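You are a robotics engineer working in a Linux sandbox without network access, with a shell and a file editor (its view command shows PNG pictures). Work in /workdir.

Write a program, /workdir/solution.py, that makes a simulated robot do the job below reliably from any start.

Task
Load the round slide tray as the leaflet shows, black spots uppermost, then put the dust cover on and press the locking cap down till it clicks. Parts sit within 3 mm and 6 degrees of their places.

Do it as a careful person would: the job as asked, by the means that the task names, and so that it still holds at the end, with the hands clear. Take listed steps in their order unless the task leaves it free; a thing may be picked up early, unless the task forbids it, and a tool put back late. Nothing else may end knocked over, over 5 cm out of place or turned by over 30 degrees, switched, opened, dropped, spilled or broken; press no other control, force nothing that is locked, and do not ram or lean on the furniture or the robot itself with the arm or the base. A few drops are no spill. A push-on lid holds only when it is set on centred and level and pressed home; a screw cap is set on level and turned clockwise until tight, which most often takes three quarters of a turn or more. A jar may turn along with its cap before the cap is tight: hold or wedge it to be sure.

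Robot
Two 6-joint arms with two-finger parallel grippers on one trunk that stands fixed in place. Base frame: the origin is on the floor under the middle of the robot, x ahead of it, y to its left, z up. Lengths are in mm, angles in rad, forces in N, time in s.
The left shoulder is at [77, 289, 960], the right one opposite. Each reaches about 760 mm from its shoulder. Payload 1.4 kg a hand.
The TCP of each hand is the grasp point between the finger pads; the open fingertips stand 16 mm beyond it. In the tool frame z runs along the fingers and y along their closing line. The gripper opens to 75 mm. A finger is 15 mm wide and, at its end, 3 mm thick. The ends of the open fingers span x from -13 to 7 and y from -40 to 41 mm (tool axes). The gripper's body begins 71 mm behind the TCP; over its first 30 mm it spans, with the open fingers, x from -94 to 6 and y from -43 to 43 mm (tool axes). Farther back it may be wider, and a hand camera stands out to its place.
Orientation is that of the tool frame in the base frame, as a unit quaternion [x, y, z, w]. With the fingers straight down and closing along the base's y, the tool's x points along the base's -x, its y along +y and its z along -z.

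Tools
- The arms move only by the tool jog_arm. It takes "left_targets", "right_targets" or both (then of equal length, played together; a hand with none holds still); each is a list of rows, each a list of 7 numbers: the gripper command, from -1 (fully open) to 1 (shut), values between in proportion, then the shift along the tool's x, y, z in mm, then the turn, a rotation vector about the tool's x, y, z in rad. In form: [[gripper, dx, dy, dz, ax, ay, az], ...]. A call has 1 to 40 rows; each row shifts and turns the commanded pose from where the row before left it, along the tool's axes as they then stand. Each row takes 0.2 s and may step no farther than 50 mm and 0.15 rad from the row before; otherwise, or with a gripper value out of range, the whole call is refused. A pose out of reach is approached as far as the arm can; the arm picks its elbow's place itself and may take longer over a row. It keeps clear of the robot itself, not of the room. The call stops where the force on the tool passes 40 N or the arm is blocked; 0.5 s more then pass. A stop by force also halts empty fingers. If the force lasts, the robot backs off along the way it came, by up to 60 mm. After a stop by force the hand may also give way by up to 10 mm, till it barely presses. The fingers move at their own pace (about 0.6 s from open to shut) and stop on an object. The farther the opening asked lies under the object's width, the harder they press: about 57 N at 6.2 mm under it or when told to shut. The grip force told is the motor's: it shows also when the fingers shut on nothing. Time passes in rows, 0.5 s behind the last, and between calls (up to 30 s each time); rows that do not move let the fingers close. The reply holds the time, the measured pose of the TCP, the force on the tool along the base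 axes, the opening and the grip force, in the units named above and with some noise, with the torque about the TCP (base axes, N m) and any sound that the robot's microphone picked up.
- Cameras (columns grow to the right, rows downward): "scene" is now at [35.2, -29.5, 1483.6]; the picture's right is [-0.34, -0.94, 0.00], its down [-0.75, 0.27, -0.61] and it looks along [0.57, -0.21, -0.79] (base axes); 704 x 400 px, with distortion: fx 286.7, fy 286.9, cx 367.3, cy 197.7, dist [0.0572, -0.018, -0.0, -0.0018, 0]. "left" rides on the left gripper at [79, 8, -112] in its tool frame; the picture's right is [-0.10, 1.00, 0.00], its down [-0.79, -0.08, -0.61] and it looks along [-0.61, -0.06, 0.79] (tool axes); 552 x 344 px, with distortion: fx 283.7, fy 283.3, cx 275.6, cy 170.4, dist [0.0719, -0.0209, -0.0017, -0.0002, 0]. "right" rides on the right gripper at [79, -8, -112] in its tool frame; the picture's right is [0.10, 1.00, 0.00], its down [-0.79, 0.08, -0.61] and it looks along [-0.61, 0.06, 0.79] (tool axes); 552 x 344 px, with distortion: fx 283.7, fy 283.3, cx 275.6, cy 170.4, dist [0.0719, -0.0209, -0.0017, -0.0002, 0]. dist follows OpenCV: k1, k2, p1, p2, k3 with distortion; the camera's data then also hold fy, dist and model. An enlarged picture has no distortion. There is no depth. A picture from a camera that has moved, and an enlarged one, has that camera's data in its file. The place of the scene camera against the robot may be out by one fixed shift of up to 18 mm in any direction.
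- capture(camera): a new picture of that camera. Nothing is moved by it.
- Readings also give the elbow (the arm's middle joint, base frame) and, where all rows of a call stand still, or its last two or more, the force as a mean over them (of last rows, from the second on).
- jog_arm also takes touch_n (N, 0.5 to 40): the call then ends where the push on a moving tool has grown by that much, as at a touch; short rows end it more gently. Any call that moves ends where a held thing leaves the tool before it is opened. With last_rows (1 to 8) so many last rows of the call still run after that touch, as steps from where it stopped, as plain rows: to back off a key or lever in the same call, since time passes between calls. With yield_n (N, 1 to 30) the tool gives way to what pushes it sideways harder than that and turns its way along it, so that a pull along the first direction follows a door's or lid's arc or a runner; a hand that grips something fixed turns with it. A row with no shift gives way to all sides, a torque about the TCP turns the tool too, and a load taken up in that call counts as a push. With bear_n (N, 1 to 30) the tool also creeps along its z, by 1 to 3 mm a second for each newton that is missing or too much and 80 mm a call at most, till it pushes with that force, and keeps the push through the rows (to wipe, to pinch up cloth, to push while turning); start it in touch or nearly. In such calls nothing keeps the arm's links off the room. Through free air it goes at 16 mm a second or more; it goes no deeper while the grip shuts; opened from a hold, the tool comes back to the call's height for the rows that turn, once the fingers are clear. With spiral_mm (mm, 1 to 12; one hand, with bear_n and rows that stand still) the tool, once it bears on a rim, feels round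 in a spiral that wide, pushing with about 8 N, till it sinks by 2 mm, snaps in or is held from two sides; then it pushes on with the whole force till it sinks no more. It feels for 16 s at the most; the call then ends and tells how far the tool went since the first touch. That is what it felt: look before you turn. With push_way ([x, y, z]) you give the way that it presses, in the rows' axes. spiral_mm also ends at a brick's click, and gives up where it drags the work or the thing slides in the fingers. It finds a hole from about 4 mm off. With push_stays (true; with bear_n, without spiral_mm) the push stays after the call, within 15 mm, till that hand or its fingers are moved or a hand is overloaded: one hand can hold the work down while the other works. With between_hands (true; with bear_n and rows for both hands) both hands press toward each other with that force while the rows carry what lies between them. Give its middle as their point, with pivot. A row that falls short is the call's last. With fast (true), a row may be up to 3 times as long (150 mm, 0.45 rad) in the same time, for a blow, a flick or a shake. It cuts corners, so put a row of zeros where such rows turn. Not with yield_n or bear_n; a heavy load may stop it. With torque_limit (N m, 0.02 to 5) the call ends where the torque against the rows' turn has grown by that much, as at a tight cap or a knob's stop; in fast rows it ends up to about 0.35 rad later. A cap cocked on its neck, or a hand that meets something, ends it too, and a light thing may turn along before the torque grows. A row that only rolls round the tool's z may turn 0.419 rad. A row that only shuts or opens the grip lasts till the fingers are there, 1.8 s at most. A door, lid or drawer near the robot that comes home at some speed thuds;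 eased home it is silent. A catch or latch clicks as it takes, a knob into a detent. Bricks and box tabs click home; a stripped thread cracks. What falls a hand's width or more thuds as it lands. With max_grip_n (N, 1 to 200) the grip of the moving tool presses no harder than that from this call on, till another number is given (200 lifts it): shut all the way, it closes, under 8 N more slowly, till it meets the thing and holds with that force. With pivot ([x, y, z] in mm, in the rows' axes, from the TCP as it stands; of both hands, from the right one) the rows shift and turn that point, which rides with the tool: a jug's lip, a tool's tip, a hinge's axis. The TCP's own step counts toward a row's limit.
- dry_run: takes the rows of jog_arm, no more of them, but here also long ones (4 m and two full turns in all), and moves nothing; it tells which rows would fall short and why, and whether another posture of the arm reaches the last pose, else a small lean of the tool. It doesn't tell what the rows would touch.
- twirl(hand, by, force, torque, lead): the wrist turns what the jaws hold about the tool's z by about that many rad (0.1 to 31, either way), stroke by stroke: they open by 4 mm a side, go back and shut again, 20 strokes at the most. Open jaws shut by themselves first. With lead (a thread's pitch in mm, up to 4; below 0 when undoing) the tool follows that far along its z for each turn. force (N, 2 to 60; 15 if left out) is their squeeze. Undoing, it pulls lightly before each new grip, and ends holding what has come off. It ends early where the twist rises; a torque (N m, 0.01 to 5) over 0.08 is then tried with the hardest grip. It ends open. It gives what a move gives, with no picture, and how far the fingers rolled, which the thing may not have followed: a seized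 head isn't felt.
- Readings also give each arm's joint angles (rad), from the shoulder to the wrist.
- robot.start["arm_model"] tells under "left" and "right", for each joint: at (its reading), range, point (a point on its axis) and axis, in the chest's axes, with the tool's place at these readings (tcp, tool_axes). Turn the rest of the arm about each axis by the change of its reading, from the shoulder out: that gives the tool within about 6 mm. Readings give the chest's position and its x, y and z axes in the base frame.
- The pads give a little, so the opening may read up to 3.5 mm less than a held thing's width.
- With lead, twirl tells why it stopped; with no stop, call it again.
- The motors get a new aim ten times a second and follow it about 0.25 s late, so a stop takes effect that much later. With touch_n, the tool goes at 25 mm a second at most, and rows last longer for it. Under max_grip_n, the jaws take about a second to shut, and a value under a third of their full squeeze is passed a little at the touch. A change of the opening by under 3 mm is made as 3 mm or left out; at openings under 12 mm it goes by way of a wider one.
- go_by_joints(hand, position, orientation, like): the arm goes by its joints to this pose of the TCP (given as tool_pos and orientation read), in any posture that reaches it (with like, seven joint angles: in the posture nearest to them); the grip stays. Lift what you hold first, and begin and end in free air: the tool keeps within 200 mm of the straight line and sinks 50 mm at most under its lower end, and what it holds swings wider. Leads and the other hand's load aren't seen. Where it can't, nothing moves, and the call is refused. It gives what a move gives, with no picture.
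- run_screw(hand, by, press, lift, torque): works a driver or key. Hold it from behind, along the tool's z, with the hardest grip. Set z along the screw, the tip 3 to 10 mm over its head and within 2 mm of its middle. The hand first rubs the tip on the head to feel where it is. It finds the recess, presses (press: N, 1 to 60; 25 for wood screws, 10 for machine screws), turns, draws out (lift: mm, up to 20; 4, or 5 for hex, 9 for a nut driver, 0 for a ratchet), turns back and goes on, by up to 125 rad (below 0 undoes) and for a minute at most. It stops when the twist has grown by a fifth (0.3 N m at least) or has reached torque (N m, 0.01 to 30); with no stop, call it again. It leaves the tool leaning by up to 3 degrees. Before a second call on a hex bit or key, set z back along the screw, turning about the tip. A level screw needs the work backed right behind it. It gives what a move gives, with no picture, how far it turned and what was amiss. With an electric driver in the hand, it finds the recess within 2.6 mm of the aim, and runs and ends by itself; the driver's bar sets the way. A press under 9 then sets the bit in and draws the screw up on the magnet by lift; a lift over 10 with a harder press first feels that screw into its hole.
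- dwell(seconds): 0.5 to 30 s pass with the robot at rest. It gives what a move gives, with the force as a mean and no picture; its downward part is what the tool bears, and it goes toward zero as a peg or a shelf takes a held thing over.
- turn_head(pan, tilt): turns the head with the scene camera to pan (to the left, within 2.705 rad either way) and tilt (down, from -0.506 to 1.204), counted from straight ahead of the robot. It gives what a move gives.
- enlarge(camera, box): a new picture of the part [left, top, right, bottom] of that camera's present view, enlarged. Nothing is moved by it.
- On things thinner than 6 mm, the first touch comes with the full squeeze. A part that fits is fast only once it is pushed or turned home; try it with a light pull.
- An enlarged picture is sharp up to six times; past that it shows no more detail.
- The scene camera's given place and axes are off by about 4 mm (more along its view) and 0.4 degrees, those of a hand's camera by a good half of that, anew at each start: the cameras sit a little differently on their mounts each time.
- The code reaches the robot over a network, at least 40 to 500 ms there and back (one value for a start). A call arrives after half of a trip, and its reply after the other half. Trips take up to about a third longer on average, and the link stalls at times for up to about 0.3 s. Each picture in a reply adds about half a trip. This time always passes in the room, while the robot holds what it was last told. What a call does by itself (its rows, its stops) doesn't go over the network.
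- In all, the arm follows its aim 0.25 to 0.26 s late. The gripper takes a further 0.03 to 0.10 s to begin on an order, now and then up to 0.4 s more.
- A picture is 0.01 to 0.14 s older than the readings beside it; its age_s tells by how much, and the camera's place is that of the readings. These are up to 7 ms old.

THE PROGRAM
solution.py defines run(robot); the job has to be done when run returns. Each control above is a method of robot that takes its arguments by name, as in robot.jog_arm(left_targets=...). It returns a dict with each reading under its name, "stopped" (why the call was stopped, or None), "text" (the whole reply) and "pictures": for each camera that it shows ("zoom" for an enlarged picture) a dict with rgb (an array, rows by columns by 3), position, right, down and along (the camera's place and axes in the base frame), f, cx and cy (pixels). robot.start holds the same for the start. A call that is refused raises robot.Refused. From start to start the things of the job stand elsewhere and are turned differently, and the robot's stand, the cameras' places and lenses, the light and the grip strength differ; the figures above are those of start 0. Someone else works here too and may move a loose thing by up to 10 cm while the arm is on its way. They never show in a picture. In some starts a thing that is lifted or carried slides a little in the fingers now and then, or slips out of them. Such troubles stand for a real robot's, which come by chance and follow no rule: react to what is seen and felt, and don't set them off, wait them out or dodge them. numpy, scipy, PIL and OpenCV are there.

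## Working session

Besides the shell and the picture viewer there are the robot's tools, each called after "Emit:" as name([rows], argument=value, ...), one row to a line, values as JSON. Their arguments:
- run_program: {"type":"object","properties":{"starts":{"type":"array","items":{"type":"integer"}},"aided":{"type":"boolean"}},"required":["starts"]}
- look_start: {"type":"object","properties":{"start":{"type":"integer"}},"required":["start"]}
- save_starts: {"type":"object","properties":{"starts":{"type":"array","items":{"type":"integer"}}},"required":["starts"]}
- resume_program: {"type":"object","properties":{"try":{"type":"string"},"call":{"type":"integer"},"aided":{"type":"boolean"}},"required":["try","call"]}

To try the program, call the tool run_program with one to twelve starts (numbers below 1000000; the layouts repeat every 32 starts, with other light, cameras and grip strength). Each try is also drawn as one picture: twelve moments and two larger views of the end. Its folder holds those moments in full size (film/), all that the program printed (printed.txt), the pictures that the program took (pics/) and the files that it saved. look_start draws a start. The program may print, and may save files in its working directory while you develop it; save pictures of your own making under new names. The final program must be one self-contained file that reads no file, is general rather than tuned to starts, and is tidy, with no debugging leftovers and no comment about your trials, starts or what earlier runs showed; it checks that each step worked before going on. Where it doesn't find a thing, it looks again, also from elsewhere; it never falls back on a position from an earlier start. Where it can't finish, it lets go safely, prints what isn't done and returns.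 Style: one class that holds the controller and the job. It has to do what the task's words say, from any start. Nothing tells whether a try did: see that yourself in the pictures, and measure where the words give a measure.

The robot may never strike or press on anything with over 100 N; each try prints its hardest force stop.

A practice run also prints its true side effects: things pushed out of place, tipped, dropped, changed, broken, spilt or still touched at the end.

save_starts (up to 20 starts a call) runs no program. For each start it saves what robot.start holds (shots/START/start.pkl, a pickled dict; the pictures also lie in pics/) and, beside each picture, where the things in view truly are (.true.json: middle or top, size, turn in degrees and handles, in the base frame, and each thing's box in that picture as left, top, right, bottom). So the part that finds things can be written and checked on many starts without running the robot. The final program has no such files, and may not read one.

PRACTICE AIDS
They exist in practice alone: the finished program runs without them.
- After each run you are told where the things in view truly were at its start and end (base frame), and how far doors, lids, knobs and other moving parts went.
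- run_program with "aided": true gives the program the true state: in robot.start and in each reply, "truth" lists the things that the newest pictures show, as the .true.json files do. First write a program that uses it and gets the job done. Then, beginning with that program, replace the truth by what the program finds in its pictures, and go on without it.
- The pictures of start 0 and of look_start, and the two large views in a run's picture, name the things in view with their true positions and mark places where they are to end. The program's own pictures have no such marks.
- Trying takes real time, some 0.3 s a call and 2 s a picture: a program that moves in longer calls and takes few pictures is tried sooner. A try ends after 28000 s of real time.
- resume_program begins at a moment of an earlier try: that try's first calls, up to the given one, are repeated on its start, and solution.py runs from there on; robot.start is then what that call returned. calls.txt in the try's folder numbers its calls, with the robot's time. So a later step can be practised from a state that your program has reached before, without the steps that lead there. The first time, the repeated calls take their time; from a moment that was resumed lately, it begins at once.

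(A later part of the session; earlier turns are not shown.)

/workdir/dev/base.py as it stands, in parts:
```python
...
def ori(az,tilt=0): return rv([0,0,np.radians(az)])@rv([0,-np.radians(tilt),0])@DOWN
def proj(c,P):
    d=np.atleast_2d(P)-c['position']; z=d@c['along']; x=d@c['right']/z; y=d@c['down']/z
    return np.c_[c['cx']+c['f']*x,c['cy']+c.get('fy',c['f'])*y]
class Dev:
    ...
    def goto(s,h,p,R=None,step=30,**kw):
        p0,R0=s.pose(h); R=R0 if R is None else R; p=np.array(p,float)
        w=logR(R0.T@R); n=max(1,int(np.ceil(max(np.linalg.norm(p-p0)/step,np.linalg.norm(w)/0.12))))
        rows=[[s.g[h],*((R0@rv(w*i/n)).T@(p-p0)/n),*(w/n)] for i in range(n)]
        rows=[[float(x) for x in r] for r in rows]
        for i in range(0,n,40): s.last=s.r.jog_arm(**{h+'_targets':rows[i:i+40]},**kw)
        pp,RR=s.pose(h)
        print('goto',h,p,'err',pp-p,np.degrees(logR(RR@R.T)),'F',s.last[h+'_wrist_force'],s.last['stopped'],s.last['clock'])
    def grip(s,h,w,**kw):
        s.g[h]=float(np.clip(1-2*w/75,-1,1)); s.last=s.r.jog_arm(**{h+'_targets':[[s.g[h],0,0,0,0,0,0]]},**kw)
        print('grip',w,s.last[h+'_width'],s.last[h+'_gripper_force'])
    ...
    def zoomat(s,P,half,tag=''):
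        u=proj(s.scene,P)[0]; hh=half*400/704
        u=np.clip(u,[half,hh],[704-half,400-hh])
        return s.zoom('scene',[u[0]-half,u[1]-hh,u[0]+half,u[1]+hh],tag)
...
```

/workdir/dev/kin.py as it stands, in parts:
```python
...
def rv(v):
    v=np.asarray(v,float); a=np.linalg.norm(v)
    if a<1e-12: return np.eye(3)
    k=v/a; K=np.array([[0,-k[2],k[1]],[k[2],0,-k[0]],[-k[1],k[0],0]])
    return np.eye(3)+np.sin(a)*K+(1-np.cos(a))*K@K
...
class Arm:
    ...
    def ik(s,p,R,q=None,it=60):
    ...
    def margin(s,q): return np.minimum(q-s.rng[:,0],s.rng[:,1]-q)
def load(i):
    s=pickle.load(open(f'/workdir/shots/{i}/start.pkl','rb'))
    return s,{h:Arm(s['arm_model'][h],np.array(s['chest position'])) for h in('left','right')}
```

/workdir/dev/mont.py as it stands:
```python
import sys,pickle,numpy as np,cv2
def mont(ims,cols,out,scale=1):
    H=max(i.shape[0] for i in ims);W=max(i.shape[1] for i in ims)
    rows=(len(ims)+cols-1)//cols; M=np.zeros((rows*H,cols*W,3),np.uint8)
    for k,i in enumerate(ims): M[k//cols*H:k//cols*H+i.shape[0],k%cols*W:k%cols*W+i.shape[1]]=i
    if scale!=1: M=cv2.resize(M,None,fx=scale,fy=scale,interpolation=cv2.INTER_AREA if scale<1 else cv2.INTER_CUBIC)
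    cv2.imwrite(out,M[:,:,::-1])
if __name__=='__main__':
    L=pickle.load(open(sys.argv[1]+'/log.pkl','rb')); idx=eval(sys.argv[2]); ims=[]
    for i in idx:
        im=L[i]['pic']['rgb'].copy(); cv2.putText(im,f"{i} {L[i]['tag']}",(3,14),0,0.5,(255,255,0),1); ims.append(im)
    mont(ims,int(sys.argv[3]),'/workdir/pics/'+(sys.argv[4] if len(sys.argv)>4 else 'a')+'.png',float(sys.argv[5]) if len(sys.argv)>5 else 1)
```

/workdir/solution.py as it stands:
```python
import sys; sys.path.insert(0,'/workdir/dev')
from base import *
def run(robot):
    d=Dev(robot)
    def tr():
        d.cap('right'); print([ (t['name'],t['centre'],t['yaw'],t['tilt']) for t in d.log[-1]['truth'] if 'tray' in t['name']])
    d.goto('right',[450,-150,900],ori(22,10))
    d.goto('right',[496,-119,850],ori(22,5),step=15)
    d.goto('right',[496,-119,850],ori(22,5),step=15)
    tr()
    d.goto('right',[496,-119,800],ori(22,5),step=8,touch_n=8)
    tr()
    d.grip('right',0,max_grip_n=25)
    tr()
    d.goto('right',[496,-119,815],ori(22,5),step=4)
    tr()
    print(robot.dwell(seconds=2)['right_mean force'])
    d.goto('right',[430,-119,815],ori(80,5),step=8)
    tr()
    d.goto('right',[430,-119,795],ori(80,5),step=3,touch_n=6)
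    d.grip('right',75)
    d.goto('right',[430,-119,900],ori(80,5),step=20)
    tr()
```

Emit:
run_program(starts=[4], aided=true)

```text
start 4: the program ran to its end; ended at 28 s after 17 calls; force stops 0; side effects: none; picture: runs/007_start4/film.png
truly, at the start (base frame, mm): round slide tray middle [496.0, -119.0, 784.0], turned -171.0 degrees; blue slide middle [506.0, 112.0, 771.0], turned -112.0 degrees; yellow slide middle [546.0, 212.0, 771.0], turned -112.0 degrees; red slide middle [480.0, 45.0, 771.0], turned -112.0 degrees; white slide middle [573.0, 279.0, 771.0], turned -112.0 degrees; green slide middle [533.0, 179.0, 771.0], turned -112.0 degrees; orange slide middle [493.0, 78.0, 771.0], turned -112.0 degrees; purple slide middle [560.0, 245.0, 771.0], turned -112.0 degrees; pink slide middle [520.0, 145.0, 771.0], turned -112.0 degrees; dust cover middle [521.0, -457.0, 757.0], turned -158.0 degrees; locking cap middle [573.0, -272.0, 750.0], turned 41.0 degrees; black divider middle [445.0, 630.0, 756.0], turned -90.0 degrees; front cover middle [535.0, 630.0, 756.0], turned -90.0 degrees; ribbed board middle [535.0, 715.0, 747.0], turned -90.0 degrees; yellow ticket pad middle [448.0, 800.0, 758.0], turned -90.0 degrees
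truly, at the end (base frame, mm): round slide tray middle [496.0, -119.0, 784.0], turned -171.0 degrees; blue slide middle [506.0, 112.0, 771.0], turned -112.0 degrees; yellow slide middle [546.0, 212.0, 771.0], turned -112.0 degrees; red slide middle [480.0, 45.0, 771.0], turned -112.0 degrees; white slide middle [573.0, 279.0, 771.0], turned -112.0 degrees; green slide middle [533.0, 179.0, 771.0], turned -112.0 degrees; orange slide middle [493.0, 78.0, 771.0], turned -112.0 degrees; purple slide middle [560.0, 245.0, 771.0], turned -112.0 degrees; pink slide middle [520.0, 145.0, 771.0], turned -112.0 degrees; locking cap middle [573.0, -272.0, 750.0], turned 41.0 degrees; slide sorter middle [526.0, 162.0, 751.0], turned -112.0 degrees; black divider middle [445.0, 630.0, 756.0], turned -90.0 degrees; front cover middle [535.0, 630.0, 756.0], turned -90.0 degrees; type leaflet middle [786.0, -325.0, 873.0], turned 90.0 degrees; ribbed board middle [535.0, 715.0, 747.0], turned -90.0 degrees; yellow ticket pad middle [448.0, 800.0, 758.0], turned -90.0 degrees
goto right [ 450. -150.  900.] err [-0.2 -1.7  0.9] [ 0.05 -0.04 -0.01] F [-0.5, 0.1, -1.4] None 3.1
goto right [ 496. -119.  850.] err [-1.   3.3  0.9] [-0.14 -0.05 -0.2 ] F [-2.4, -1.3, 0.6] None 5.1
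goto right [ 496. -119.  850.] err [ 0.3  1.  -1.6] [-0.02 -0.14  0.17] F [5.8, 2.4, -0.1] None 6.2
[('round slide tray', [496.0, -119.0, 784.0], -171.0, 0)]
goto right [ 496. -119.  800.] err [ 0.9  1.5 48.3] [ 0.03 -0.37  0.16] F [-1.0, -0.1, 0.1] stopped in row 2 (right hand): the force on the tool changed by as much as was asked; the commanded pose now lies on the row's line, as far along as the tool got 8.0
[('round slide tray', [496.0, -119.0, 784.0], -171.0, 0)]
grip 0 0.0 9.6
[('round slide tray', [496.0, -119.0, 784.0], -171.0, 0)]
goto right [ 496. -119.  815.] err [ 1.2  0.4 29.1] [ 0.36 -0.89  0.17] F [0.7, 0.7, 10.2] None 16.0
[('round slide tray', [496.0, -119.0, 784.0], -171.0, 0)]
[1.61, 0.83, 10.08]
goto right [ 430. -119.  815.] err [  2.6  -1.3 -22.9] [-0.41 -0.56 -0.5 ] F [-3.3, -3.1, 1.2] None 22.3
[('round slide tray', [496.0, -119.0, 784.0], -171.0, 0)]
goto right [ 430. -119.  795.] err [-2.3  0.2 -3.6] [0.36 0.8  0.21] F [-3.3, -1.5, 1.6] None 24.0
grip 75 74.9 0.0
goto right [ 430. -119.  900.] err [-1.1  0.9 -3.1] [-0.37  0.8  -0.03] F [-1.3, -1.3, -2.3] None 27.6
[('round slide tray', [496.0, -119.0, 784.0], -171.0, 0)]
```

```bash
cd /workdir; sed -i 's/,step=8,touch_n=8)/,step=8)/; s/,step=3,touch_n=6)/,step=3)/; s/\[430,-119,795\]/[430,-119,800]/' solution.py
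```

```text
(no output)
```

Emit:
run_program(starts=[4], aided=true)

```text
start 4: the program ran to its end; ended at 26 s after 17 calls; force stops 0; side effects: none; picture: runs/008_start4/film.png
truly, at the start (base frame, mm): round slide tray middle [496.0, -119.0, 784.0], turned -171.0 degrees; blue slide middle [506.0, 112.0, 771.0], turned -112.0 degrees; yellow slide middle [546.0, 212.0, 771.0], turned -112.0 degrees; red slide middle [480.0, 45.0, 771.0], turned -112.0 degrees; white slide middle [573.0, 279.0, 771.0], turned -112.0 degrees; green slide middle [533.0, 179.0, 771.0], turned -112.0 degrees; orange slide middle [493.0, 78.0, 771.0], turned -112.0 degrees; purple slide middle [560.0, 245.0, 771.0], turned -112.0 degrees; pink slide middle [520.0, 145.0, 771.0], turned -112.0 degrees; dust cover middle [521.0, -457.0, 757.0], turned -158.0 degrees; locking cap middle [573.0, -272.0, 750.0], turned 41.0 degrees; black divider middle [445.0, 630.0, 756.0], turned -90.0 degrees; front cover middle [535.0, 630.0, 756.0], turned -90.0 degrees; ribbed board middle [535.0, 715.0, 747.0], turned -90.0 degrees; yellow ticket pad middle [448.0, 800.0, 758.0], turned -90.0 degrees
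truly, at the end (base frame, mm): round slide tray middle [430.0, -114.0, 784.0], turned -112.0 degrees; blue slide middle [506.0, 112.0, 771.0], turned -112.0 degrees; yellow slide middle [546.0, 212.0, 771.0], turned -112.0 degrees; red slide middle [480.0, 45.0, 771.0], turned -112.0 degrees; white slide middle [573.0, 279.0, 771.0], turned -112.0 degrees; green slide middle [533.0, 179.0, 771.0], turned -112.0 degrees; orange slide middle [493.0, 78.0, 771.0], turned -112.0 degrees; purple slide middle [560.0, 245.0, 771.0], turned -112.0 degrees; pink slide middle [520.0, 145.0, 771.0], turned -112.0 degrees; dust cover middle [521.0, -457.0, 757.0], turned -158.0 degrees; locking cap middle [573.0, -272.0, 750.0], turned 41.0 degrees; black divider middle [445.0, 630.0, 756.0], turned -90.0 degrees; slide sorter middle [526.0, 162.0, 751.0], turned -112.0 degrees; front cover middle [535.0, 630.0, 756.0], turned -90.0 degrees; type leaflet middle [786.0, -325.0, 873.0], turned 90.0 degrees; ribbed board middle [535.0, 715.0, 747.0], turned -90.0 degrees
goto right [ 450. -150.  900.] err [-1.6 -0.9  1. ] [ 0.13  0.21 -0.11] F [-5.2, -2.3, -0.8] None 3.1
goto right [ 496. -119.  850.] err [-0.2  2.7  0.4] [-0.11 -0.28  0.27] F [-9.5, -4.5, -0.5] None 5.1
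goto right [ 496. -119.  850.] err [1.4 0.7 0.3] [-0.01 -0.14 -0.08] F [4.2, 2.0, -0.1] None 6.2
[('round slide tray', [496.0, -119.0, 784.0], -171.0, 0)]
goto right [ 496. -119.  800.] err [-0.7 -1.   1.8] [-0.   -0.14 -0.19] F [0.9, 0.5, 1.1] None 8.9
[('round slide tray', [496.0, -119.0, 784.0], -171.0, 0)]
grip 0 39.7 21.4
[('round slide tray', [495.0, -119.0, 784.0], -171.0, 0)]
goto right [ 496. -119.  815.] err [ -5.1  -2.5 -13.7] [-0.47  1.64  0.04] F [-4.5, -1.9, -5.6] None 14.8
[('round slide tray', [490.0, -119.0, 786.0], -171.0, 1)]
[-3.88, -1.84, -4.98]
goto right [ 430. -119.  815.] err [-3.4  0.8 -7.6] [ 0.17  1.42 -0.58] F [4.6, 0.7, -5.5] None 20.7
[('round slide tray', [427.0, -114.0, 793.0], -113.0, 1)]
goto right [ 430. -119.  800.] err [-1.8  1.2  3.1] [0.54 0.05 0.34] F [-2.7, -1.3, -4.3] None 22.7
grip 75 74.9 0.1
goto right [ 430. -119.  900.] err [3.1 0.7 2.2] [ 0.04 -0.96  0.22] F [-0.6, 0.1, -1.2] None 25.8
[('round slide tray', [430.0, -114.0, 784.0], -112.0, 0)]
```

```bash
cd /workdir
cat > solution.py <<'EOF'
import sys; sys.path.insert(0,'/workdir/dev')
from base import *
def run(robot):
    d=Dev(robot); a=d.arm['right']
    cam=d.scene['position']
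    for w in (3,):
      d.grip('right',w)
      for ax,tag in ((1,'y'),(0,'x')):
        best=None
        for P in ([400,-50,1100],[450,-100,1080],[420,0,1050]):
          P=np.array(P,float); v=(cam-P)/np.linalg.norm(cam-P)
          e=np.array([0,1.,0]); e-=v*(e@v); e/=np.linalg.norm(e)
          for sg in (1,-1):
            for ang in range(-90,91,15):
                z=rv(v*np.radians(ang))@e
                R=np.c_[np.cross(sg*v,z),sg*v,z] if ax==1 else np.c_[sg*v,np.cross(z,sg*v),z]
                q,err=a.ik(P,R)
                m=a.margin(q).min()
                if err<1 and m>0.1 and (best is None or m-abs(ang)/200>best[0]): best=(m-abs(ang)/200,P,R,q)
        _,P,R,q=best; print(best)
        d.last=robot.go_by_joints(hand='right',position=P.tolist(),orientation=Rot.from_matrix(R).as_quat().tolist(),like=np.insert(q,2,0).tolist())
        print(d.last['clock'],d.last['stopped'])
        for w in (3,75):
            d.grip('right',w)
            d.goto('right',P,R)
            d.zoomat(P-R[:,2]*90,110,tag)
EOF
```

```text
(no output)
```

Emit:
run_program(starts=[4], aided=true)

```text
start 4: the program ran to its end; ended at 18 s after 15 calls; force stops 0; side effects: none; picture: runs/009_start4/film.png
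truly, at the start (base frame, mm): round slide tray middle [496.0, -119.0, 784.0], turned -171.0 degrees; blue slide middle [506.0, 112.0, 771.0], turned -112.0 degrees; yellow slide middle [546.0, 212.0, 771.0], turned -112.0 degrees; red slide middle [480.0, 45.0, 771.0], turned -112.0 degrees; white slide middle [573.0, 279.0, 771.0], turned -112.0 degrees; green slide middle [533.0, 179.0, 771.0], turned -112.0 degrees; orange slide middle [493.0, 78.0, 771.0], turned -112.0 degrees; purple slide middle [560.0, 245.0, 771.0], turned -112.0 degrees; pink slide middle [520.0, 145.0, 771.0], turned -112.0 degrees; dust cover middle [521.0, -457.0, 757.0], turned -158.0 degrees; locking cap middle [573.0, -272.0, 750.0], turned 41.0 degrees; black divider middle [445.0, 630.0, 756.0], turned -90.0 degrees; front cover middle [535.0, 630.0, 756.0], turned -90.0 degrees; ribbed board middle [535.0, 715.0, 747.0], turned -90.0 degrees; yellow ticket pad middle [448.0, 800.0, 758.0], turned -90.0 degrees
truly, at the end (base frame, mm): round slide tray middle [496.0, -119.0, 784.0], turned -171.0 degrees; blue slide middle [506.0, 112.0, 771.0], turned -112.0 degrees; yellow slide middle [546.0, 212.0, 771.0], turned -112.0 degrees; red slide middle [480.0, 45.0, 771.0], turned -112.0 degrees; white slide middle [573.0, 279.0, 771.0], turned -112.0 degrees; green slide middle [533.0, 179.0, 771.0], turned -112.0 degrees; orange slide middle [493.0, 78.0, 771.0], turned -112.0 degrees; purple slide middle [560.0, 245.0, 771.0], turned -112.0 degrees; pink slide middle [520.0, 145.0, 771.0], turned -112.0 degrees; dust cover middle [521.0, -457.0, 757.0], turned -158.0 degrees; black divider middle [445.0, 630.0, 756.0], turned -90.0 degrees; front cover middle [535.0,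 630.0, 756.0], turned -90.0 degrees; ribbed board middle [535.0, 715.0, 747.0], turned -90.0 degrees; yellow ticket pad middle [448.0, 800.0, 758.0], turned -90.0 degrees; slide sorter middle [526.0, 162.0, 751.0], turned -112.0 degrees
grip 3 2.6 0.0
(np.float64(0.3801016238641391), array([ 400.,  -50., 1100.]), array([[-0.7 , -0.67,  0.24],
       [ 0.26,  0.07,  0.96],
       [-0.66,  0.74,  0.12]]), array([ 0.23,  0.13,  2.23, -1.05,  0.49,  1.07]))
3.6 None
grip 3 2.6 0.1
goto right [ 400.  -50. 1100.] err [-0.2  0.3 -1.3] [-0.19  0.41  0.07] F [-0.1, 0.8, 0.5] None 5.7
grip 75 74.9 0.0
goto right [ 400.  -50. 1100.] err [ 0.  -0.2 -0.3] [ 0.05 -0.14  0.16] F [0.9, 1.3, -0.2] None 8.7
(np.float64(0.46980013391040004), array([ 400.,  -50., 1100.]), array([[ 0.67, -0.7 ,  0.24],
       [-0.07,  0.26,  0.96],
       [-0.74, -0.66,  0.12]]), array([ 0.33, -0.09,  2.43, -0.99,  0.59, -0.55]))
11.2 None
grip 3 3.8 0.0
goto right [ 400.  -50. 1100.] err [ 0.1  0.  -0.2] [-0.01 -0.04 -0.03] F [0.5, -0.7, -0.9] None 13.8
grip 75 74.9 0.1
goto right [ 400.  -50. 1100.] err [-0.6  0.9  0. ] [-0.06 -0.15  0.07] F [0.0, -0.8, -0.9] None 16.9
```

```bash
cd /workdir/dev; cat > t1.py <<'EOF'
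from base import *; from mont import mont; import cv2
L=pickle.load(open('../runs/009_start4/log.pkl','rb')); ims=[]
for e in L:
    p=np.array(e['state']['right_tool_pos']);R=Rot.from_quat(e['state']['right_orientation']).as_matrix()
    k=0 if e['tag']=='y' else 1
    a,b=np.meshgrid(np.arange(-130,130,.4),np.arange(-180,40,.4))
    P=p+a.reshape(-1,1)*R[:,k]+b.reshape(-1,1)*R[:,2]
    if k==1: P+=-20*R[:,0]
    u=proj(e['pic'],P).astype(np.float32)
    im=cv2.remap(e['pic']['rgb'],u[:,0].reshape(a.shape),u[:,1].reshape(a.shape),cv2.INTER_LINEAR)
    im=(255*(im/255.)**.6).astype(np.uint8)
    for x in range(-120,130,20): cv2.line(im,(int((x+130)/.4),0),(int((x+130)/.4),550),(0,255,0) if x else (255,0,0),1); cv2.putText(im,str(x),(int((x+130)/.4),12),0,.4,(255,255,0))
    for z in range(-160,40,20): cv2.line(im,(0,int((z+180)/.4)),(650,int((z+180)/.4)),(0,255,0) if z else (255,0,0),1); cv2.putText(im,str(z),(0,int((z+180)/.4)),0,.4,(255,255,0))
    ims.append(im)
mont(ims,2,'../pics/a.png')
EOF
python3 t1.py
```

```text
(no output)
```

View /workdir/pics/a.png

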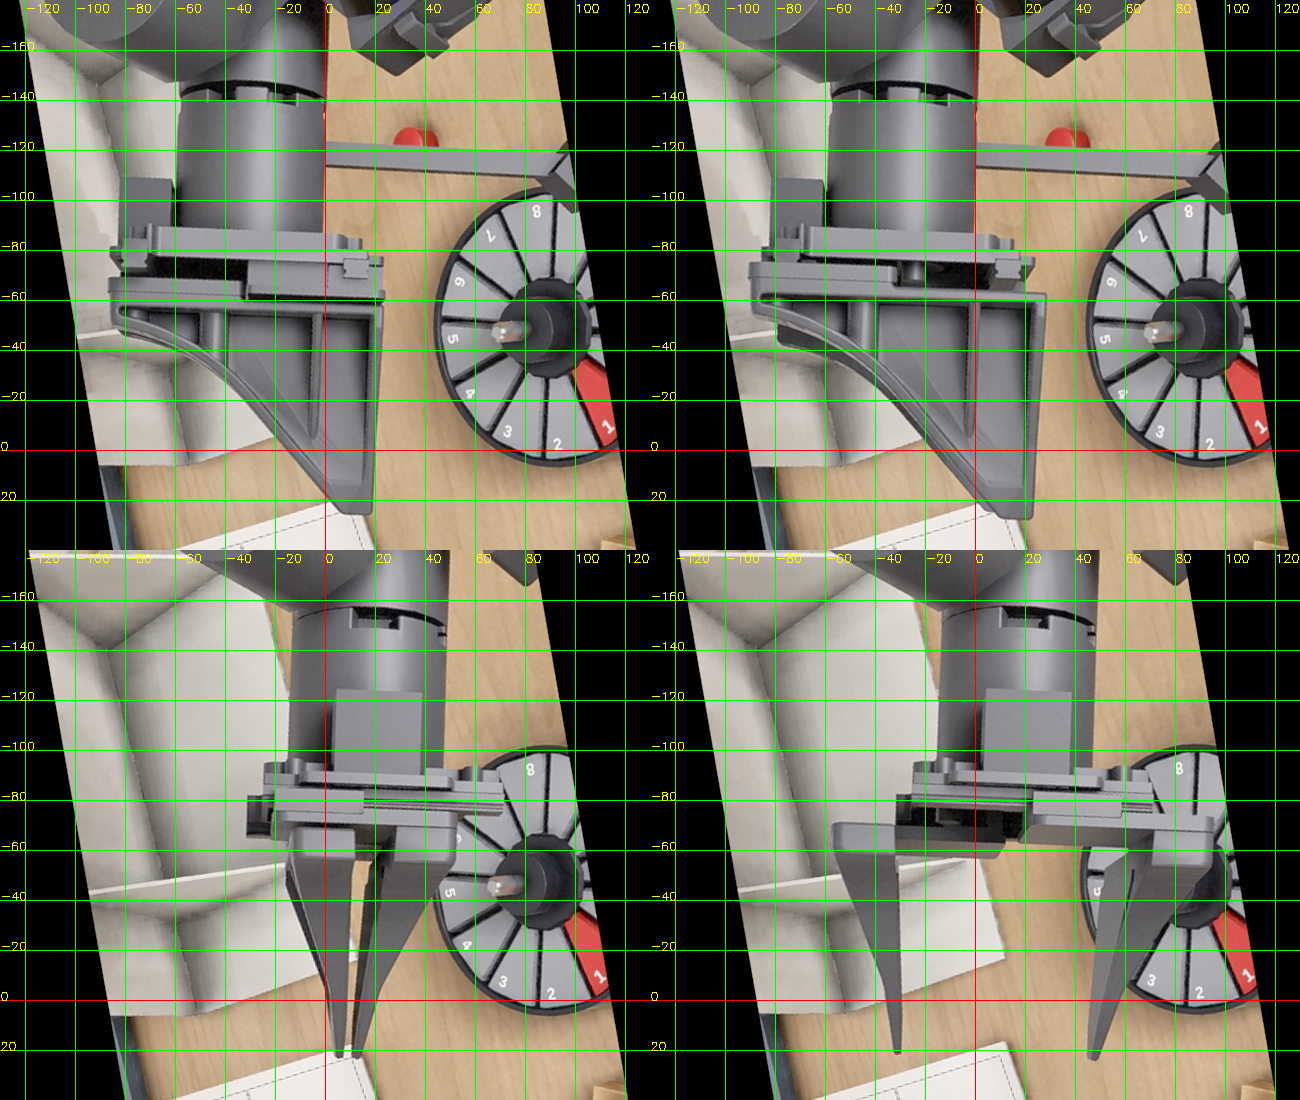

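```bash
cd /workdir
cd dev; cat > t2.py <<'EOF'
from base import *; import json
for i in range(16):
    s,A=load(i); T={t['name']:t for t in json.load(open(f'../shots/{i}/pics/000_scene.true.json'))['things']}
    out=[]
    for c in 'red orange blue pink green yellow purple white'.split():
        t=T[c+' slide']; P=np.array(t['centre'])+[0,0,25]; res={}
        for h in A:
            a=A[h]; base=a.pt[0]; az0=np.degrees(np.arctan2(*(P-base)[1::-1]))
            az=(t['yaw']+90-az0+90)%180-90+az0
            for tilt in range(0,61,5):
                ok=True
                for dz in (0,45):
                    q,e=a.ik(P+[0,0,dz],ori(az,tilt),[np.radians(az0)*a.ax[0][2],1,1,.7,1.57,0])
                    ok&= e<.5 and a.margin(q).min()>.06 and q[2]>.4
                if ok: res[h[0]]=tilt; break
        out.append(''.join(f'{k}{v}' for k,v in res.items()) or '--')
    P=np.array(T['round slide tray']['centre'])
    print(i,out,'tray L',int(np.hypot(*(P-A['left'].pt[0])[:2])),'R',int(np.hypot(*(P-A['right'].pt[0])[:2])))
EOF
python3 t2.py
```

```text
0 ['l30r0', 'l5r0', 'l0r5', 'l0r5', 'l0r5', 'l0r10', 'l0r15', 'l0r20'] tray L 698 R 610
1 ['l0r0', 'l0r0', 'l0r0', 'l0r0', 'l0r0', 'l0r0', 'l0r5', 'l0r15'] tray L 651 R 551
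2 ['l0', 'l0', 'l0', 'l0', 'l5', 'l10', 'l10', 'l15'] tray L 559 R 526
3 ['l10r35', 'l5r40', 'l5r50', 'l0r60', 'l0', 'l0', 'l0', 'l0'] tray L 574 R 449
4 ['l5r25', 'l5r45', 'l5', 'l5', 'l5', 'l5', 'l10', 'l10'] tray L 604 R 472
5 ['l5r40', 'l5r55', 'l5', 'l5', 'l5', 'l5', 'l5', 'l10'] tray L 599 R 470
6 ['l10r20', 'l0r20', 'l0r20', 'l0r20', 'l0r25', 'l0r25', 'l0r30', 'l0r30'] tray L 674 R 603
7 ['l15r25', 'l5r30', 'l0r30', 'l0r35', 'l0r40', 'l0r45', 'l0r50', 'l0r55'] tray L 622 R 446
8 ['l30r30', 'l20r30', 'l5r30', 'l0r35', 'l0r35', 'l0r40', 'l0r45', 'l0r50'] tray L 625 R 443
9 ['l5r30', 'l5r45', 'l5', 'l5', 'l5', 'l5', 'l10', 'l10'] tray L 681 R 509
10 ['l5r40', 'l0r45', 'l0r55', 'l0', 'l0', 'l0', 'l0', 'l0'] tray L 564 R 422
11 ['l20r55', 'l15', 'l15', 'l15', 'l10', 'l10', 'l10', 'l15'] tray L 651 R 514
12 ['l50r45', 'l40r45', 'l25r50', 'l20r50', 'l10r55', 'l5r55', 'l0r60', 'l0'] tray L 634 R 494
13 ['l35r25', 'l25r30', 'l15r35', 'l10r40', 'l5r45', 'l0r50', 'l0r55', 'l0'] tray L 584 R 336
14 ['l0', 'l0', 'l0', 'l0', 'l0', 'l0', 'l5', 'l10'] tray L 574 R 456
15 ['l0r5', 'l5', 'l10', 'l20', 'l25', 'l35', 'l45', 'l55'] tray L 617 R 384
```

```bash
cd /workdir/dev; cat > vis.py <<'EOF'
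from base import *; import cv2
from scipy.ndimage import map_coordinates
class View:
    def __init__(s,c):
        s.rgb=c['rgb']; s.p=np.array(c['position'],float)
        U,_,V=np.linalg.svd(np.c_[c['right'],c['down'],c['along']]); s.R=U@V
        s.f=np.array([c['f'],c.get('fy',c['f'])]); s.c=np.array([c['cx'],c['cy']]); s.dist=np.array(c.get('dist',np.zeros(5)),float)
    def project(s,P):
        d=(np.asarray(P,float)-s.p)@s.R; z=np.maximum(d[...,2],1); x=d[...,0]/z; y=d[...,1]/z
        k1,k2,p1,p2,k3=s.dist; r=np.minimum(x*x+y*y,2.2); g=1+r*(k1+r*(k2+r*k3))
        return np.stack([x*g+2*p1*x*y+p2*(r+2*x*x),y*g+p1*(r+2*y*y)+2*p2*x*y],-1)*s.f+s.c
    def ray(s,uv):
        K=np.array([[s.f[0],0,s.c[0]],[0,s.f[1],s.c[1]],[0,0,1]])
        n=cv2.undistortPoints(np.asarray(uv,float).reshape(-1,1,2),K,s.dist).reshape(-1,2)
        return np.c_[n,np.ones(len(n))]@s.R.T
    def onz(s,uv,z):
        d=s.ray(uv); return s.p+d*((z-s.p[2])/d[:,2])[:,None]
def rect(v,c,half,z,res=0.25,yaw=0):
    g=np.arange(-half,half,res); a,b=np.meshgrid(g,-g)
    P=np.stack([a,b,0*a],-1)@rv([0,0,yaw]).T+[c[0],c[1],z]
    u=v.project(P).astype(np.float32)
    return cv2.remap(v.rgb,u[...,0],u[...,1],cv2.INTER_CUBIC)
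def draw(v,curves,sc=2,gam=.6):
    im=cv2.resize((255*(v.rgb/255.)**gam).astype(np.uint8),None,fx=sc,fy=sc,interpolation=cv2.INTER_CUBIC)
    for c in curves:
        u=(v.project(c)+.5)*sc-.5
        cv2.polylines(im,[np.round(np.clip(u,-1e4,1e4)*16).astype(np.int32)],False,(0,255,0),1,cv2.LINE_AA,4)
    return im
def circ(r,z,n=72,a0=0):
    a=np.linspace(0,2*np.pi,n+1)+a0; return np.c_[r*np.cos(a),r*np.sin(a),np.full(n+1,z)]
EOF
cat > t3.py <<'EOF'
from vis import *; from mont import mont
L=pickle.load(open('../runs/006_start4/log.pkl','rb'))
ims=[]
for i in (0,8):
    v=View(L[i]['pic']); im=draw(v,[],2.4 if i==0 else 2.6,.5)
    if i==0: im=im[:,300:1400]
    for x in range(0,im.shape[1],100): cv2.putText(im,str(x),(x,10),0,.35,(255,255,0)); cv2.line(im,(x,10),(x,20),(255,255,0))
    for x in range(0,im.shape[0],100): cv2.putText(im,str(x),(0,x),0,.35,(255,255,0)); cv2.line(im,(20,x),(30,x),(255,255,0))
    ims.append(im)
mont(ims,1,'../pics/a.png')
EOF
python3 t3.py
```

```text
(no output)
```

View /workdir/pics/a.png

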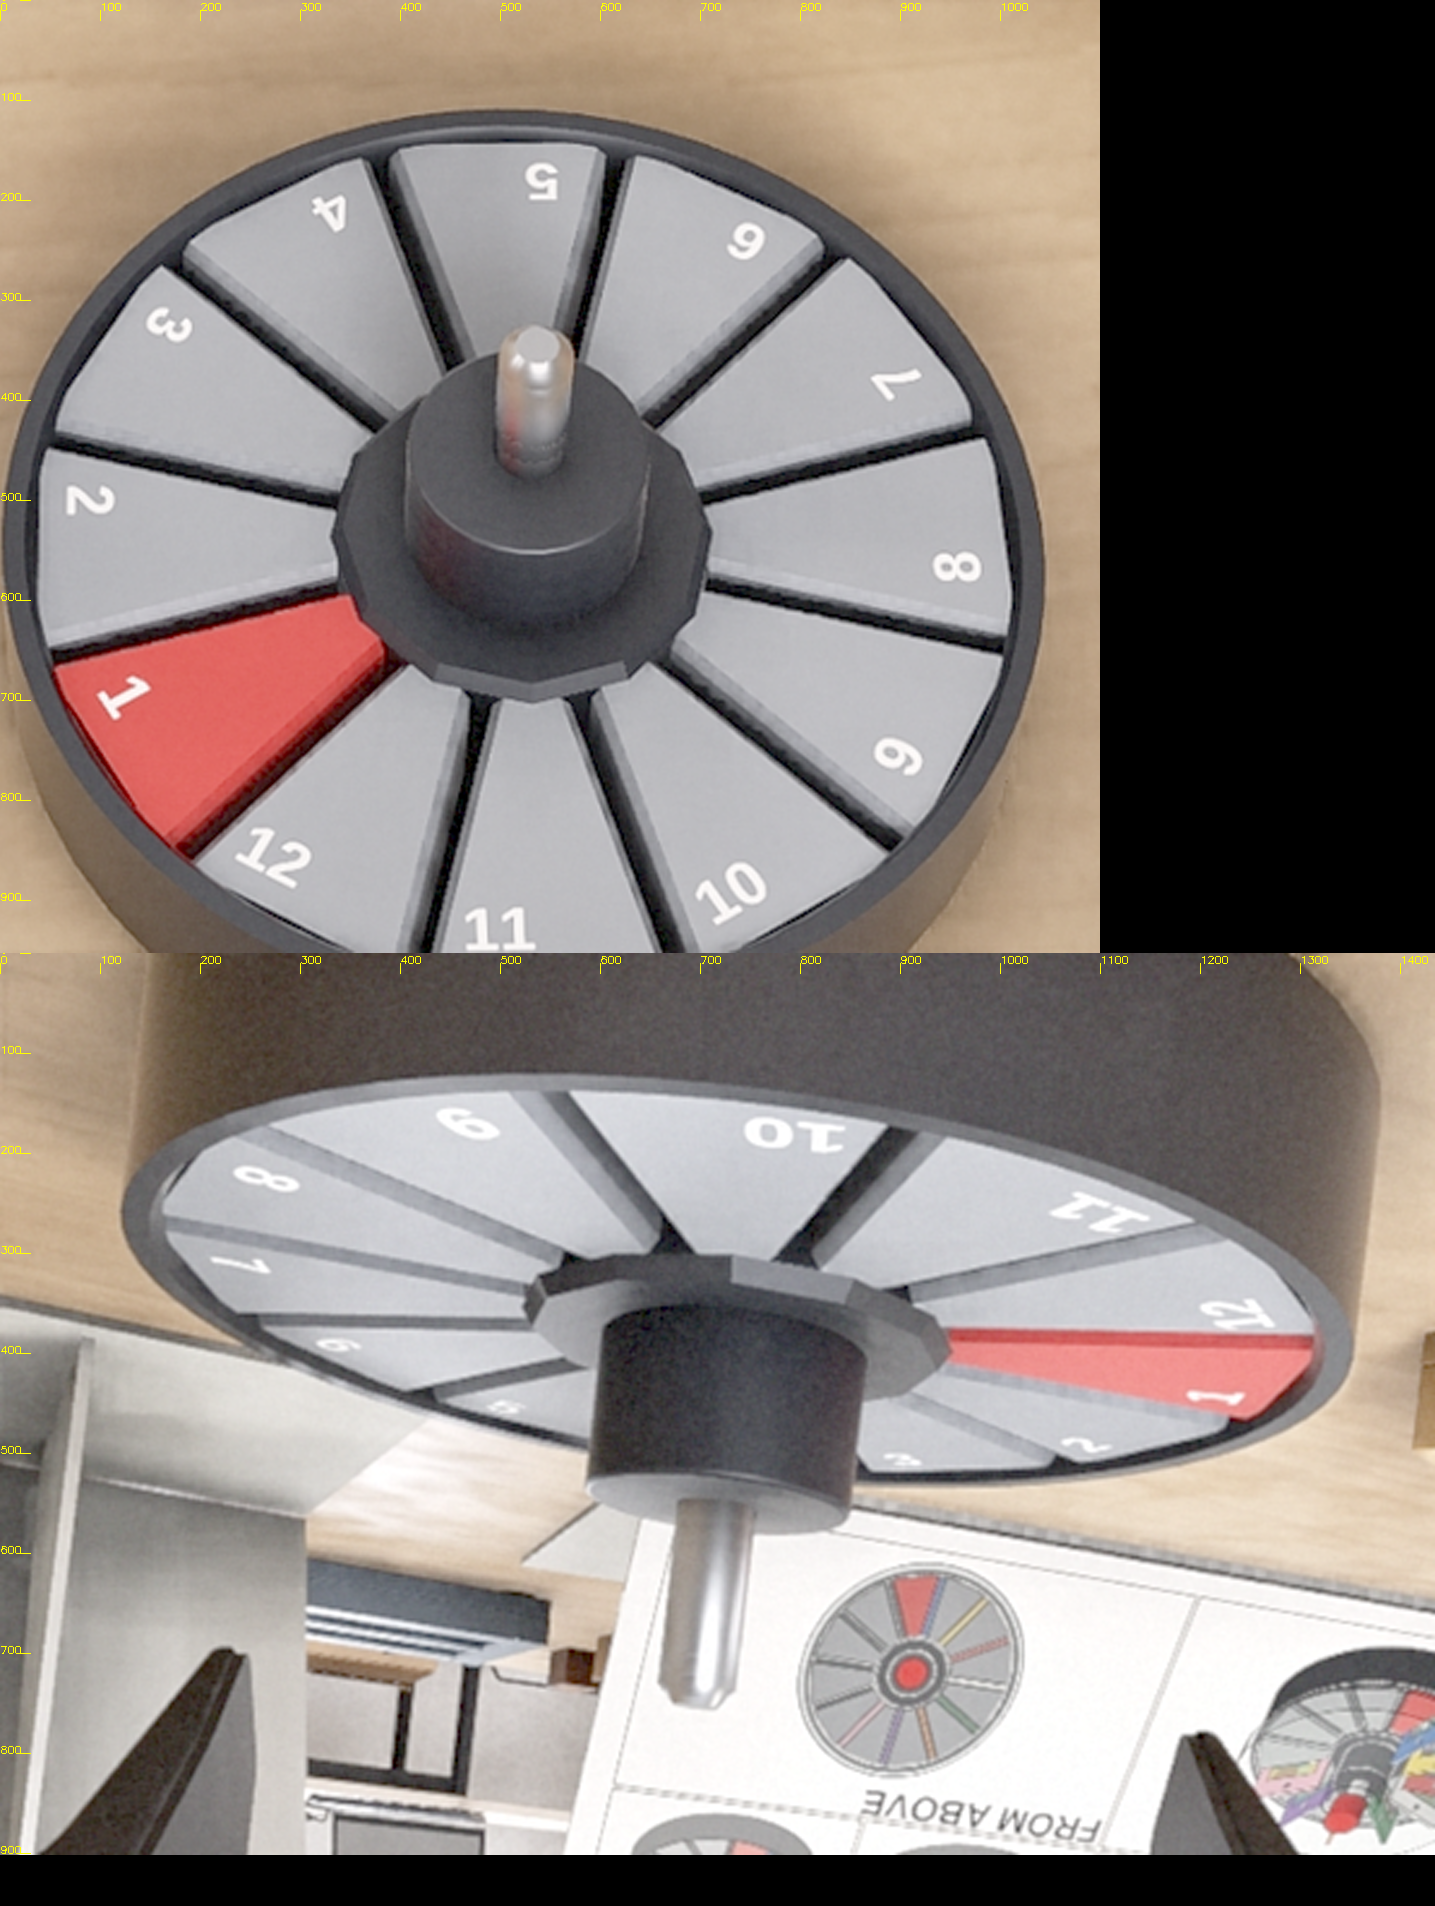

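```bash
cd /workdir/dev; cat > t4.py <<'EOF'
from vis import *; from mont import mont
from scipy.optimize import least_squares
L=pickle.load(open('../runs/006_start4/log.pkl','rb'))
G=dict(zs=34,zr=35,ri=83.5,rc=80,w=2.25,cw=1.5,ch=3,a1=29.5,z1=34,a2=27.5,z2=37,rh=19,zh=59,rp=5.5)
def rz(a): return rv([0,0,a])
def model(g,cam,sel=None):
    # returns points, tangents, dark->bright dirs
    out=[]
    def add(P,t,n,tag): out.append((np.array(P,float),np.array(t,float),np.array(n,float),tag))
    for a in np.radians(np.arange(0,360,5.)+2.5):
        e=np.array([np.cos(a),np.sin(a),0]); t=np.array([-e[1],e[0],0]); z=np.array([0,0,1])
        f=(cam-88*e)@e/np.hypot(*(cam-88*e)[:2])
        if f<-.1: add(88*e+g['zr']*z,t,e,0)
        if f>.3: add(88*e,t,e,1); add(g['ri']*e+g['zr']*z,t,-e,2)
        if f<-.6: add(g['rh']*e+g['zh']*z,t,e,6)
    for k in range(12):
        R=rz(k*np.pi/6); c=R.T@cam
        for r in np.arange(36,78,4.):
            el=abs(c[1])/(c[2]-34)
            if el>1.0: continue
            for sg in (1,-1):
                near=sg*c[1]>0 and el>.5
                add(R@([r,sg*(g['w']+g['cw']),g['zs']] if near else [r,sg*g['w'],g['zs']-g['ch']]),R[:,0],sg*R[:,1],3)
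        for y in (-4,4):
            if c[0]>60: add(R@[g['a1'],y*1.3,g['z1']],R[:,1],R[:,0],5)
            elif c[0]<-.75*(c[2]-34): add(R@[g['a2'],y*1.3,g['z2']],R[:,1],R[:,0],5)
        R=rz(k*np.pi/6+np.pi/12); c=R.T@cam
        if c[0]<60:
            for y in (-12,-6,0,6,12): add(R@[g['rc'],y,g['zs']],R[:,1],-R[:,0],4)
    e=np.r_[cam[:2],0]/np.hypot(*cam[:2]); t=np.array([-e[1],e[0],0])
    for z in (45,48,51,54):
        for sg in (1,-1): add(sg*g['rh']*t*np.sqrt(1-(19/np.hypot(*cam[:2]))**2)+e*19**2/np.hypot(*cam[:2])+[0,0,z],[0,0,1],sg*t,7)
    return [np.array(x) for x in zip(*out)]
def search(v,img,P,t,n,rng):
    u=v.project(P); d=v.project(P+t*.5)-u; nn=np.c_[-d[:,1],d[:,0]]; nn/=np.linalg.norm(nn,axis=1)[:,None]
    nn*=np.sign(((v.project(P+n*.5)-u)*nn).sum(1))[:,None]
    s=np.arange(-rng,rng+.01,.5); q=u[:,None]+s[None,:,None]*nn[:,None]
    pr=map_coordinates(img,[q[...,1],q[...,0]],order=1,mode='constant',cval=np.nan)
    gr=np.nan_to_num(pr[:,2:]-pr[:,:-2],nan=-1); i=np.clip(gr.argmax(1),1,gr.shape[1]-2); k=np.arange(len(P))
    a,b,c=gr[k,i-1],gr[k,i],gr[k,i+1]; off=s[i+1]+.25*(a-c)/np.minimum(a-2*b+c,-1e-6)
    ok=(b>6)&(b>=a)&(b>=c)
    return u+off[:,None]*nn,nn,ok
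def pose(x): return rv(x[3:6])@rz(np.radians(99)),x[:3]
def coarse(v):
    im=rect(v,[496,-119],140,774,1).astype(float); V=im.max(2)
    y,x=np.mgrid[-95:96,-95:96]; r=np.hypot(x,y); T=((r>32)&(r<80))*1.-((r<28)|((r>83)&(r<89)))*2.
    m=cv2.matchTemplate(V.astype(np.float32),T.astype(np.float32),cv2.TM_CCOEFF_NORMED); j,i=np.unravel_index(m.argmax(),m.shape)
    return np.array([496+i+95-140,-119-(j+95-140),740,0,0,0.])
pairs=[(0,0),(2,3),(5,6),(9,10),(19,19)]
views=[];X=[]
for a,b in pairs:
    x=coarse(View(L[a]['pic']))
    for j,rngs in ((a,(9,7,5,4,3,2,2)),(b,(5,3,3,2))):
        v=View(L[j]['pic']); img=cv2.GaussianBlur(v.rgb.max(2).astype(np.float32),(0,0),.8)
        for rng in rngs:
            R,p=pose(x); P,t,n,tag=model(G,R.T@(v.p-p)); q,nn,ok=search(v,img,P@R.T+p,t@R.T,n@R.T,rng)
            def res(x): R,p=pose(x); return ((v.project(P[ok]@R.T+p)-q[ok])*nn[ok]).sum(1)
            x=least_squares(res,x,loss='cauchy',f_scale=rng/4,x_scale=[1,1,1,.01,.01,.01]).x
    views.append((v,img)); X.append(x)
keys=list(G)
for it in range(5):
    D=[]
    for (v,img),x in zip(views,X):
        R,p=pose(x); cam=R.T@(v.p-p); P,t,n,tag=model(G,cam); D.append((cam,)+search(v,img,P@R.T+p,t@R.T,n@R.T,6 if it<3 else 3)+(P,np.array([model({**G,k:G[k]+1},cam)[0]-P for k in keys]),tag))
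    g0=np.array([G[k] for k in keys],float)
    def res(z):
        o=[(z[:len(keys)])*.1]
        for i,((v,img),(cam,q,nn,ok,P,dP,tag)) in enumerate(zip(views,D)):
            R,p=pose(z[len(keys)+6*i:][:6]); PP=P+np.tensordot(z[:len(keys)],dP,1)
            o.append(((v.project(PP[ok]@R.T+p)-q[ok])*nn[ok]).sum(1))
        return np.concatenate(o)
    r=least_squares(res,np.r_[g0*0,np.ravel(X)],loss='cauchy',f_scale=1 if it<3 else .4,x_scale='jac')
    G=dict(zip(keys,g0+r.x[:len(keys)])); X=r.x[len(keys):].reshape(-1,6)
    print({k:round(float(x),2) for k,x in G.items()},np.median(abs(r.fun)))
for x in X: print(x[:3],np.degrees(x[3:]))
ims=[]
for (v,img),x in list(zip(views,X))[:4]:
    R,p=pose(x); g=G
    cs=[circ(88,g['zr']),circ(88,0),circ(g['ri'],g['zr']),circ(g['rh'],g['zh']),circ(3,88),circ(5.5,84),circ(5.5,g['zh']),circ(g['a1']/.966,g['z1'],12,np.pi/12),circ(g['a2']/.966,g['z2'],12,np.pi/12)]
    for k in (0,3,6,9,10):
        for sg in (1,-1): cs+= [np.array([[32,sg*y,z],[82,sg*y,z]])@rz(k*np.pi/6).T for y,z in ((g['w'],g['zs']-g['ch']),(g['w']+g['cw'],g['zs']))]
    ims.append(draw(v,[c@R.T+p for c in cs],1.5))
mont(ims,2,'../pics/a.png')
EOF
python3 t4.py
```

```text
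{'zs': 29.62, 'zr': 31.48, 'ri': 82.88, 'rc': 81.79, 'w': 2.15, 'cw': 1.13, 'ch': 2.3, 'a1': 31.2, 'z1': 29.56, 'a2': 26.87, 'z2': 32.56, 'rh': 19.58, 'zh': 55.88, 'rp': 5.5} 0.2717444087878896
{'zs': 30.15, 'zr': 32.02, 'ri': 83.0, 'rc': 81.84, 'w': 2.15, 'cw': 1.18, 'ch': 2.36, 'a1': 31.23, 'z1': 30.06, 'a2': 43.27, 'z2': 19.85, 'rh': 19.62, 'zh': 56.4, 'rp': 5.5} 0.24823113034040878
{'zs': 30.02, 'zr': 31.88, 'ri': 82.99, 'rc': 81.83, 'w': 2.15, 'cw': 1.17, 'ch': 2.35, 'a1': 31.21, 'z1': 29.9, 'a2': 40.48, 'z2': 23.17, 'rh': 19.63, 'zh': 56.25, 'rp': 5.5} 0.2601505130700431
{'zs': 30.1, 'zr': 31.95, 'ri': 83.02, 'rc': 81.83, 'w': 2.03, 'cw': 1.32, 'ch': 2.31, 'a1': 31.23, 'z1': 29.94, 'a2': 41.12, 'z2': 24.01, 'rh': 19.7, 'zh': 56.22, 'rp': 5.5} 0.20667254966828236
{'zs': 30.17, 'zr': 32.02, 'ri': 83.08, 'rc': 81.83, 'w': 2.02, 'cw': 1.35, 'ch': 2.3, 'a1': 31.24, 'z1': 29.98, 'a2': 41.07, 'z2': 23.93, 'rh': 19.72, 'zh': 56.25, 'rp': 5.5} 0.1929680052058371
[ 486.21 -110.21  742.48] [ 0.32 -0.29 -0.02]
[ 492.46 -120.01  740.66] [ 1.    2.81 -1.1 ]
[ 493.57 -118.51  733.09] [ 1.16  2.99 -0.06]
[ 488.6  -114.21  740.65] [ 1.36  3.17 -0.62]
[ 473.64 -127.73  730.42] [-0.3   5.74 -1.18]
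```

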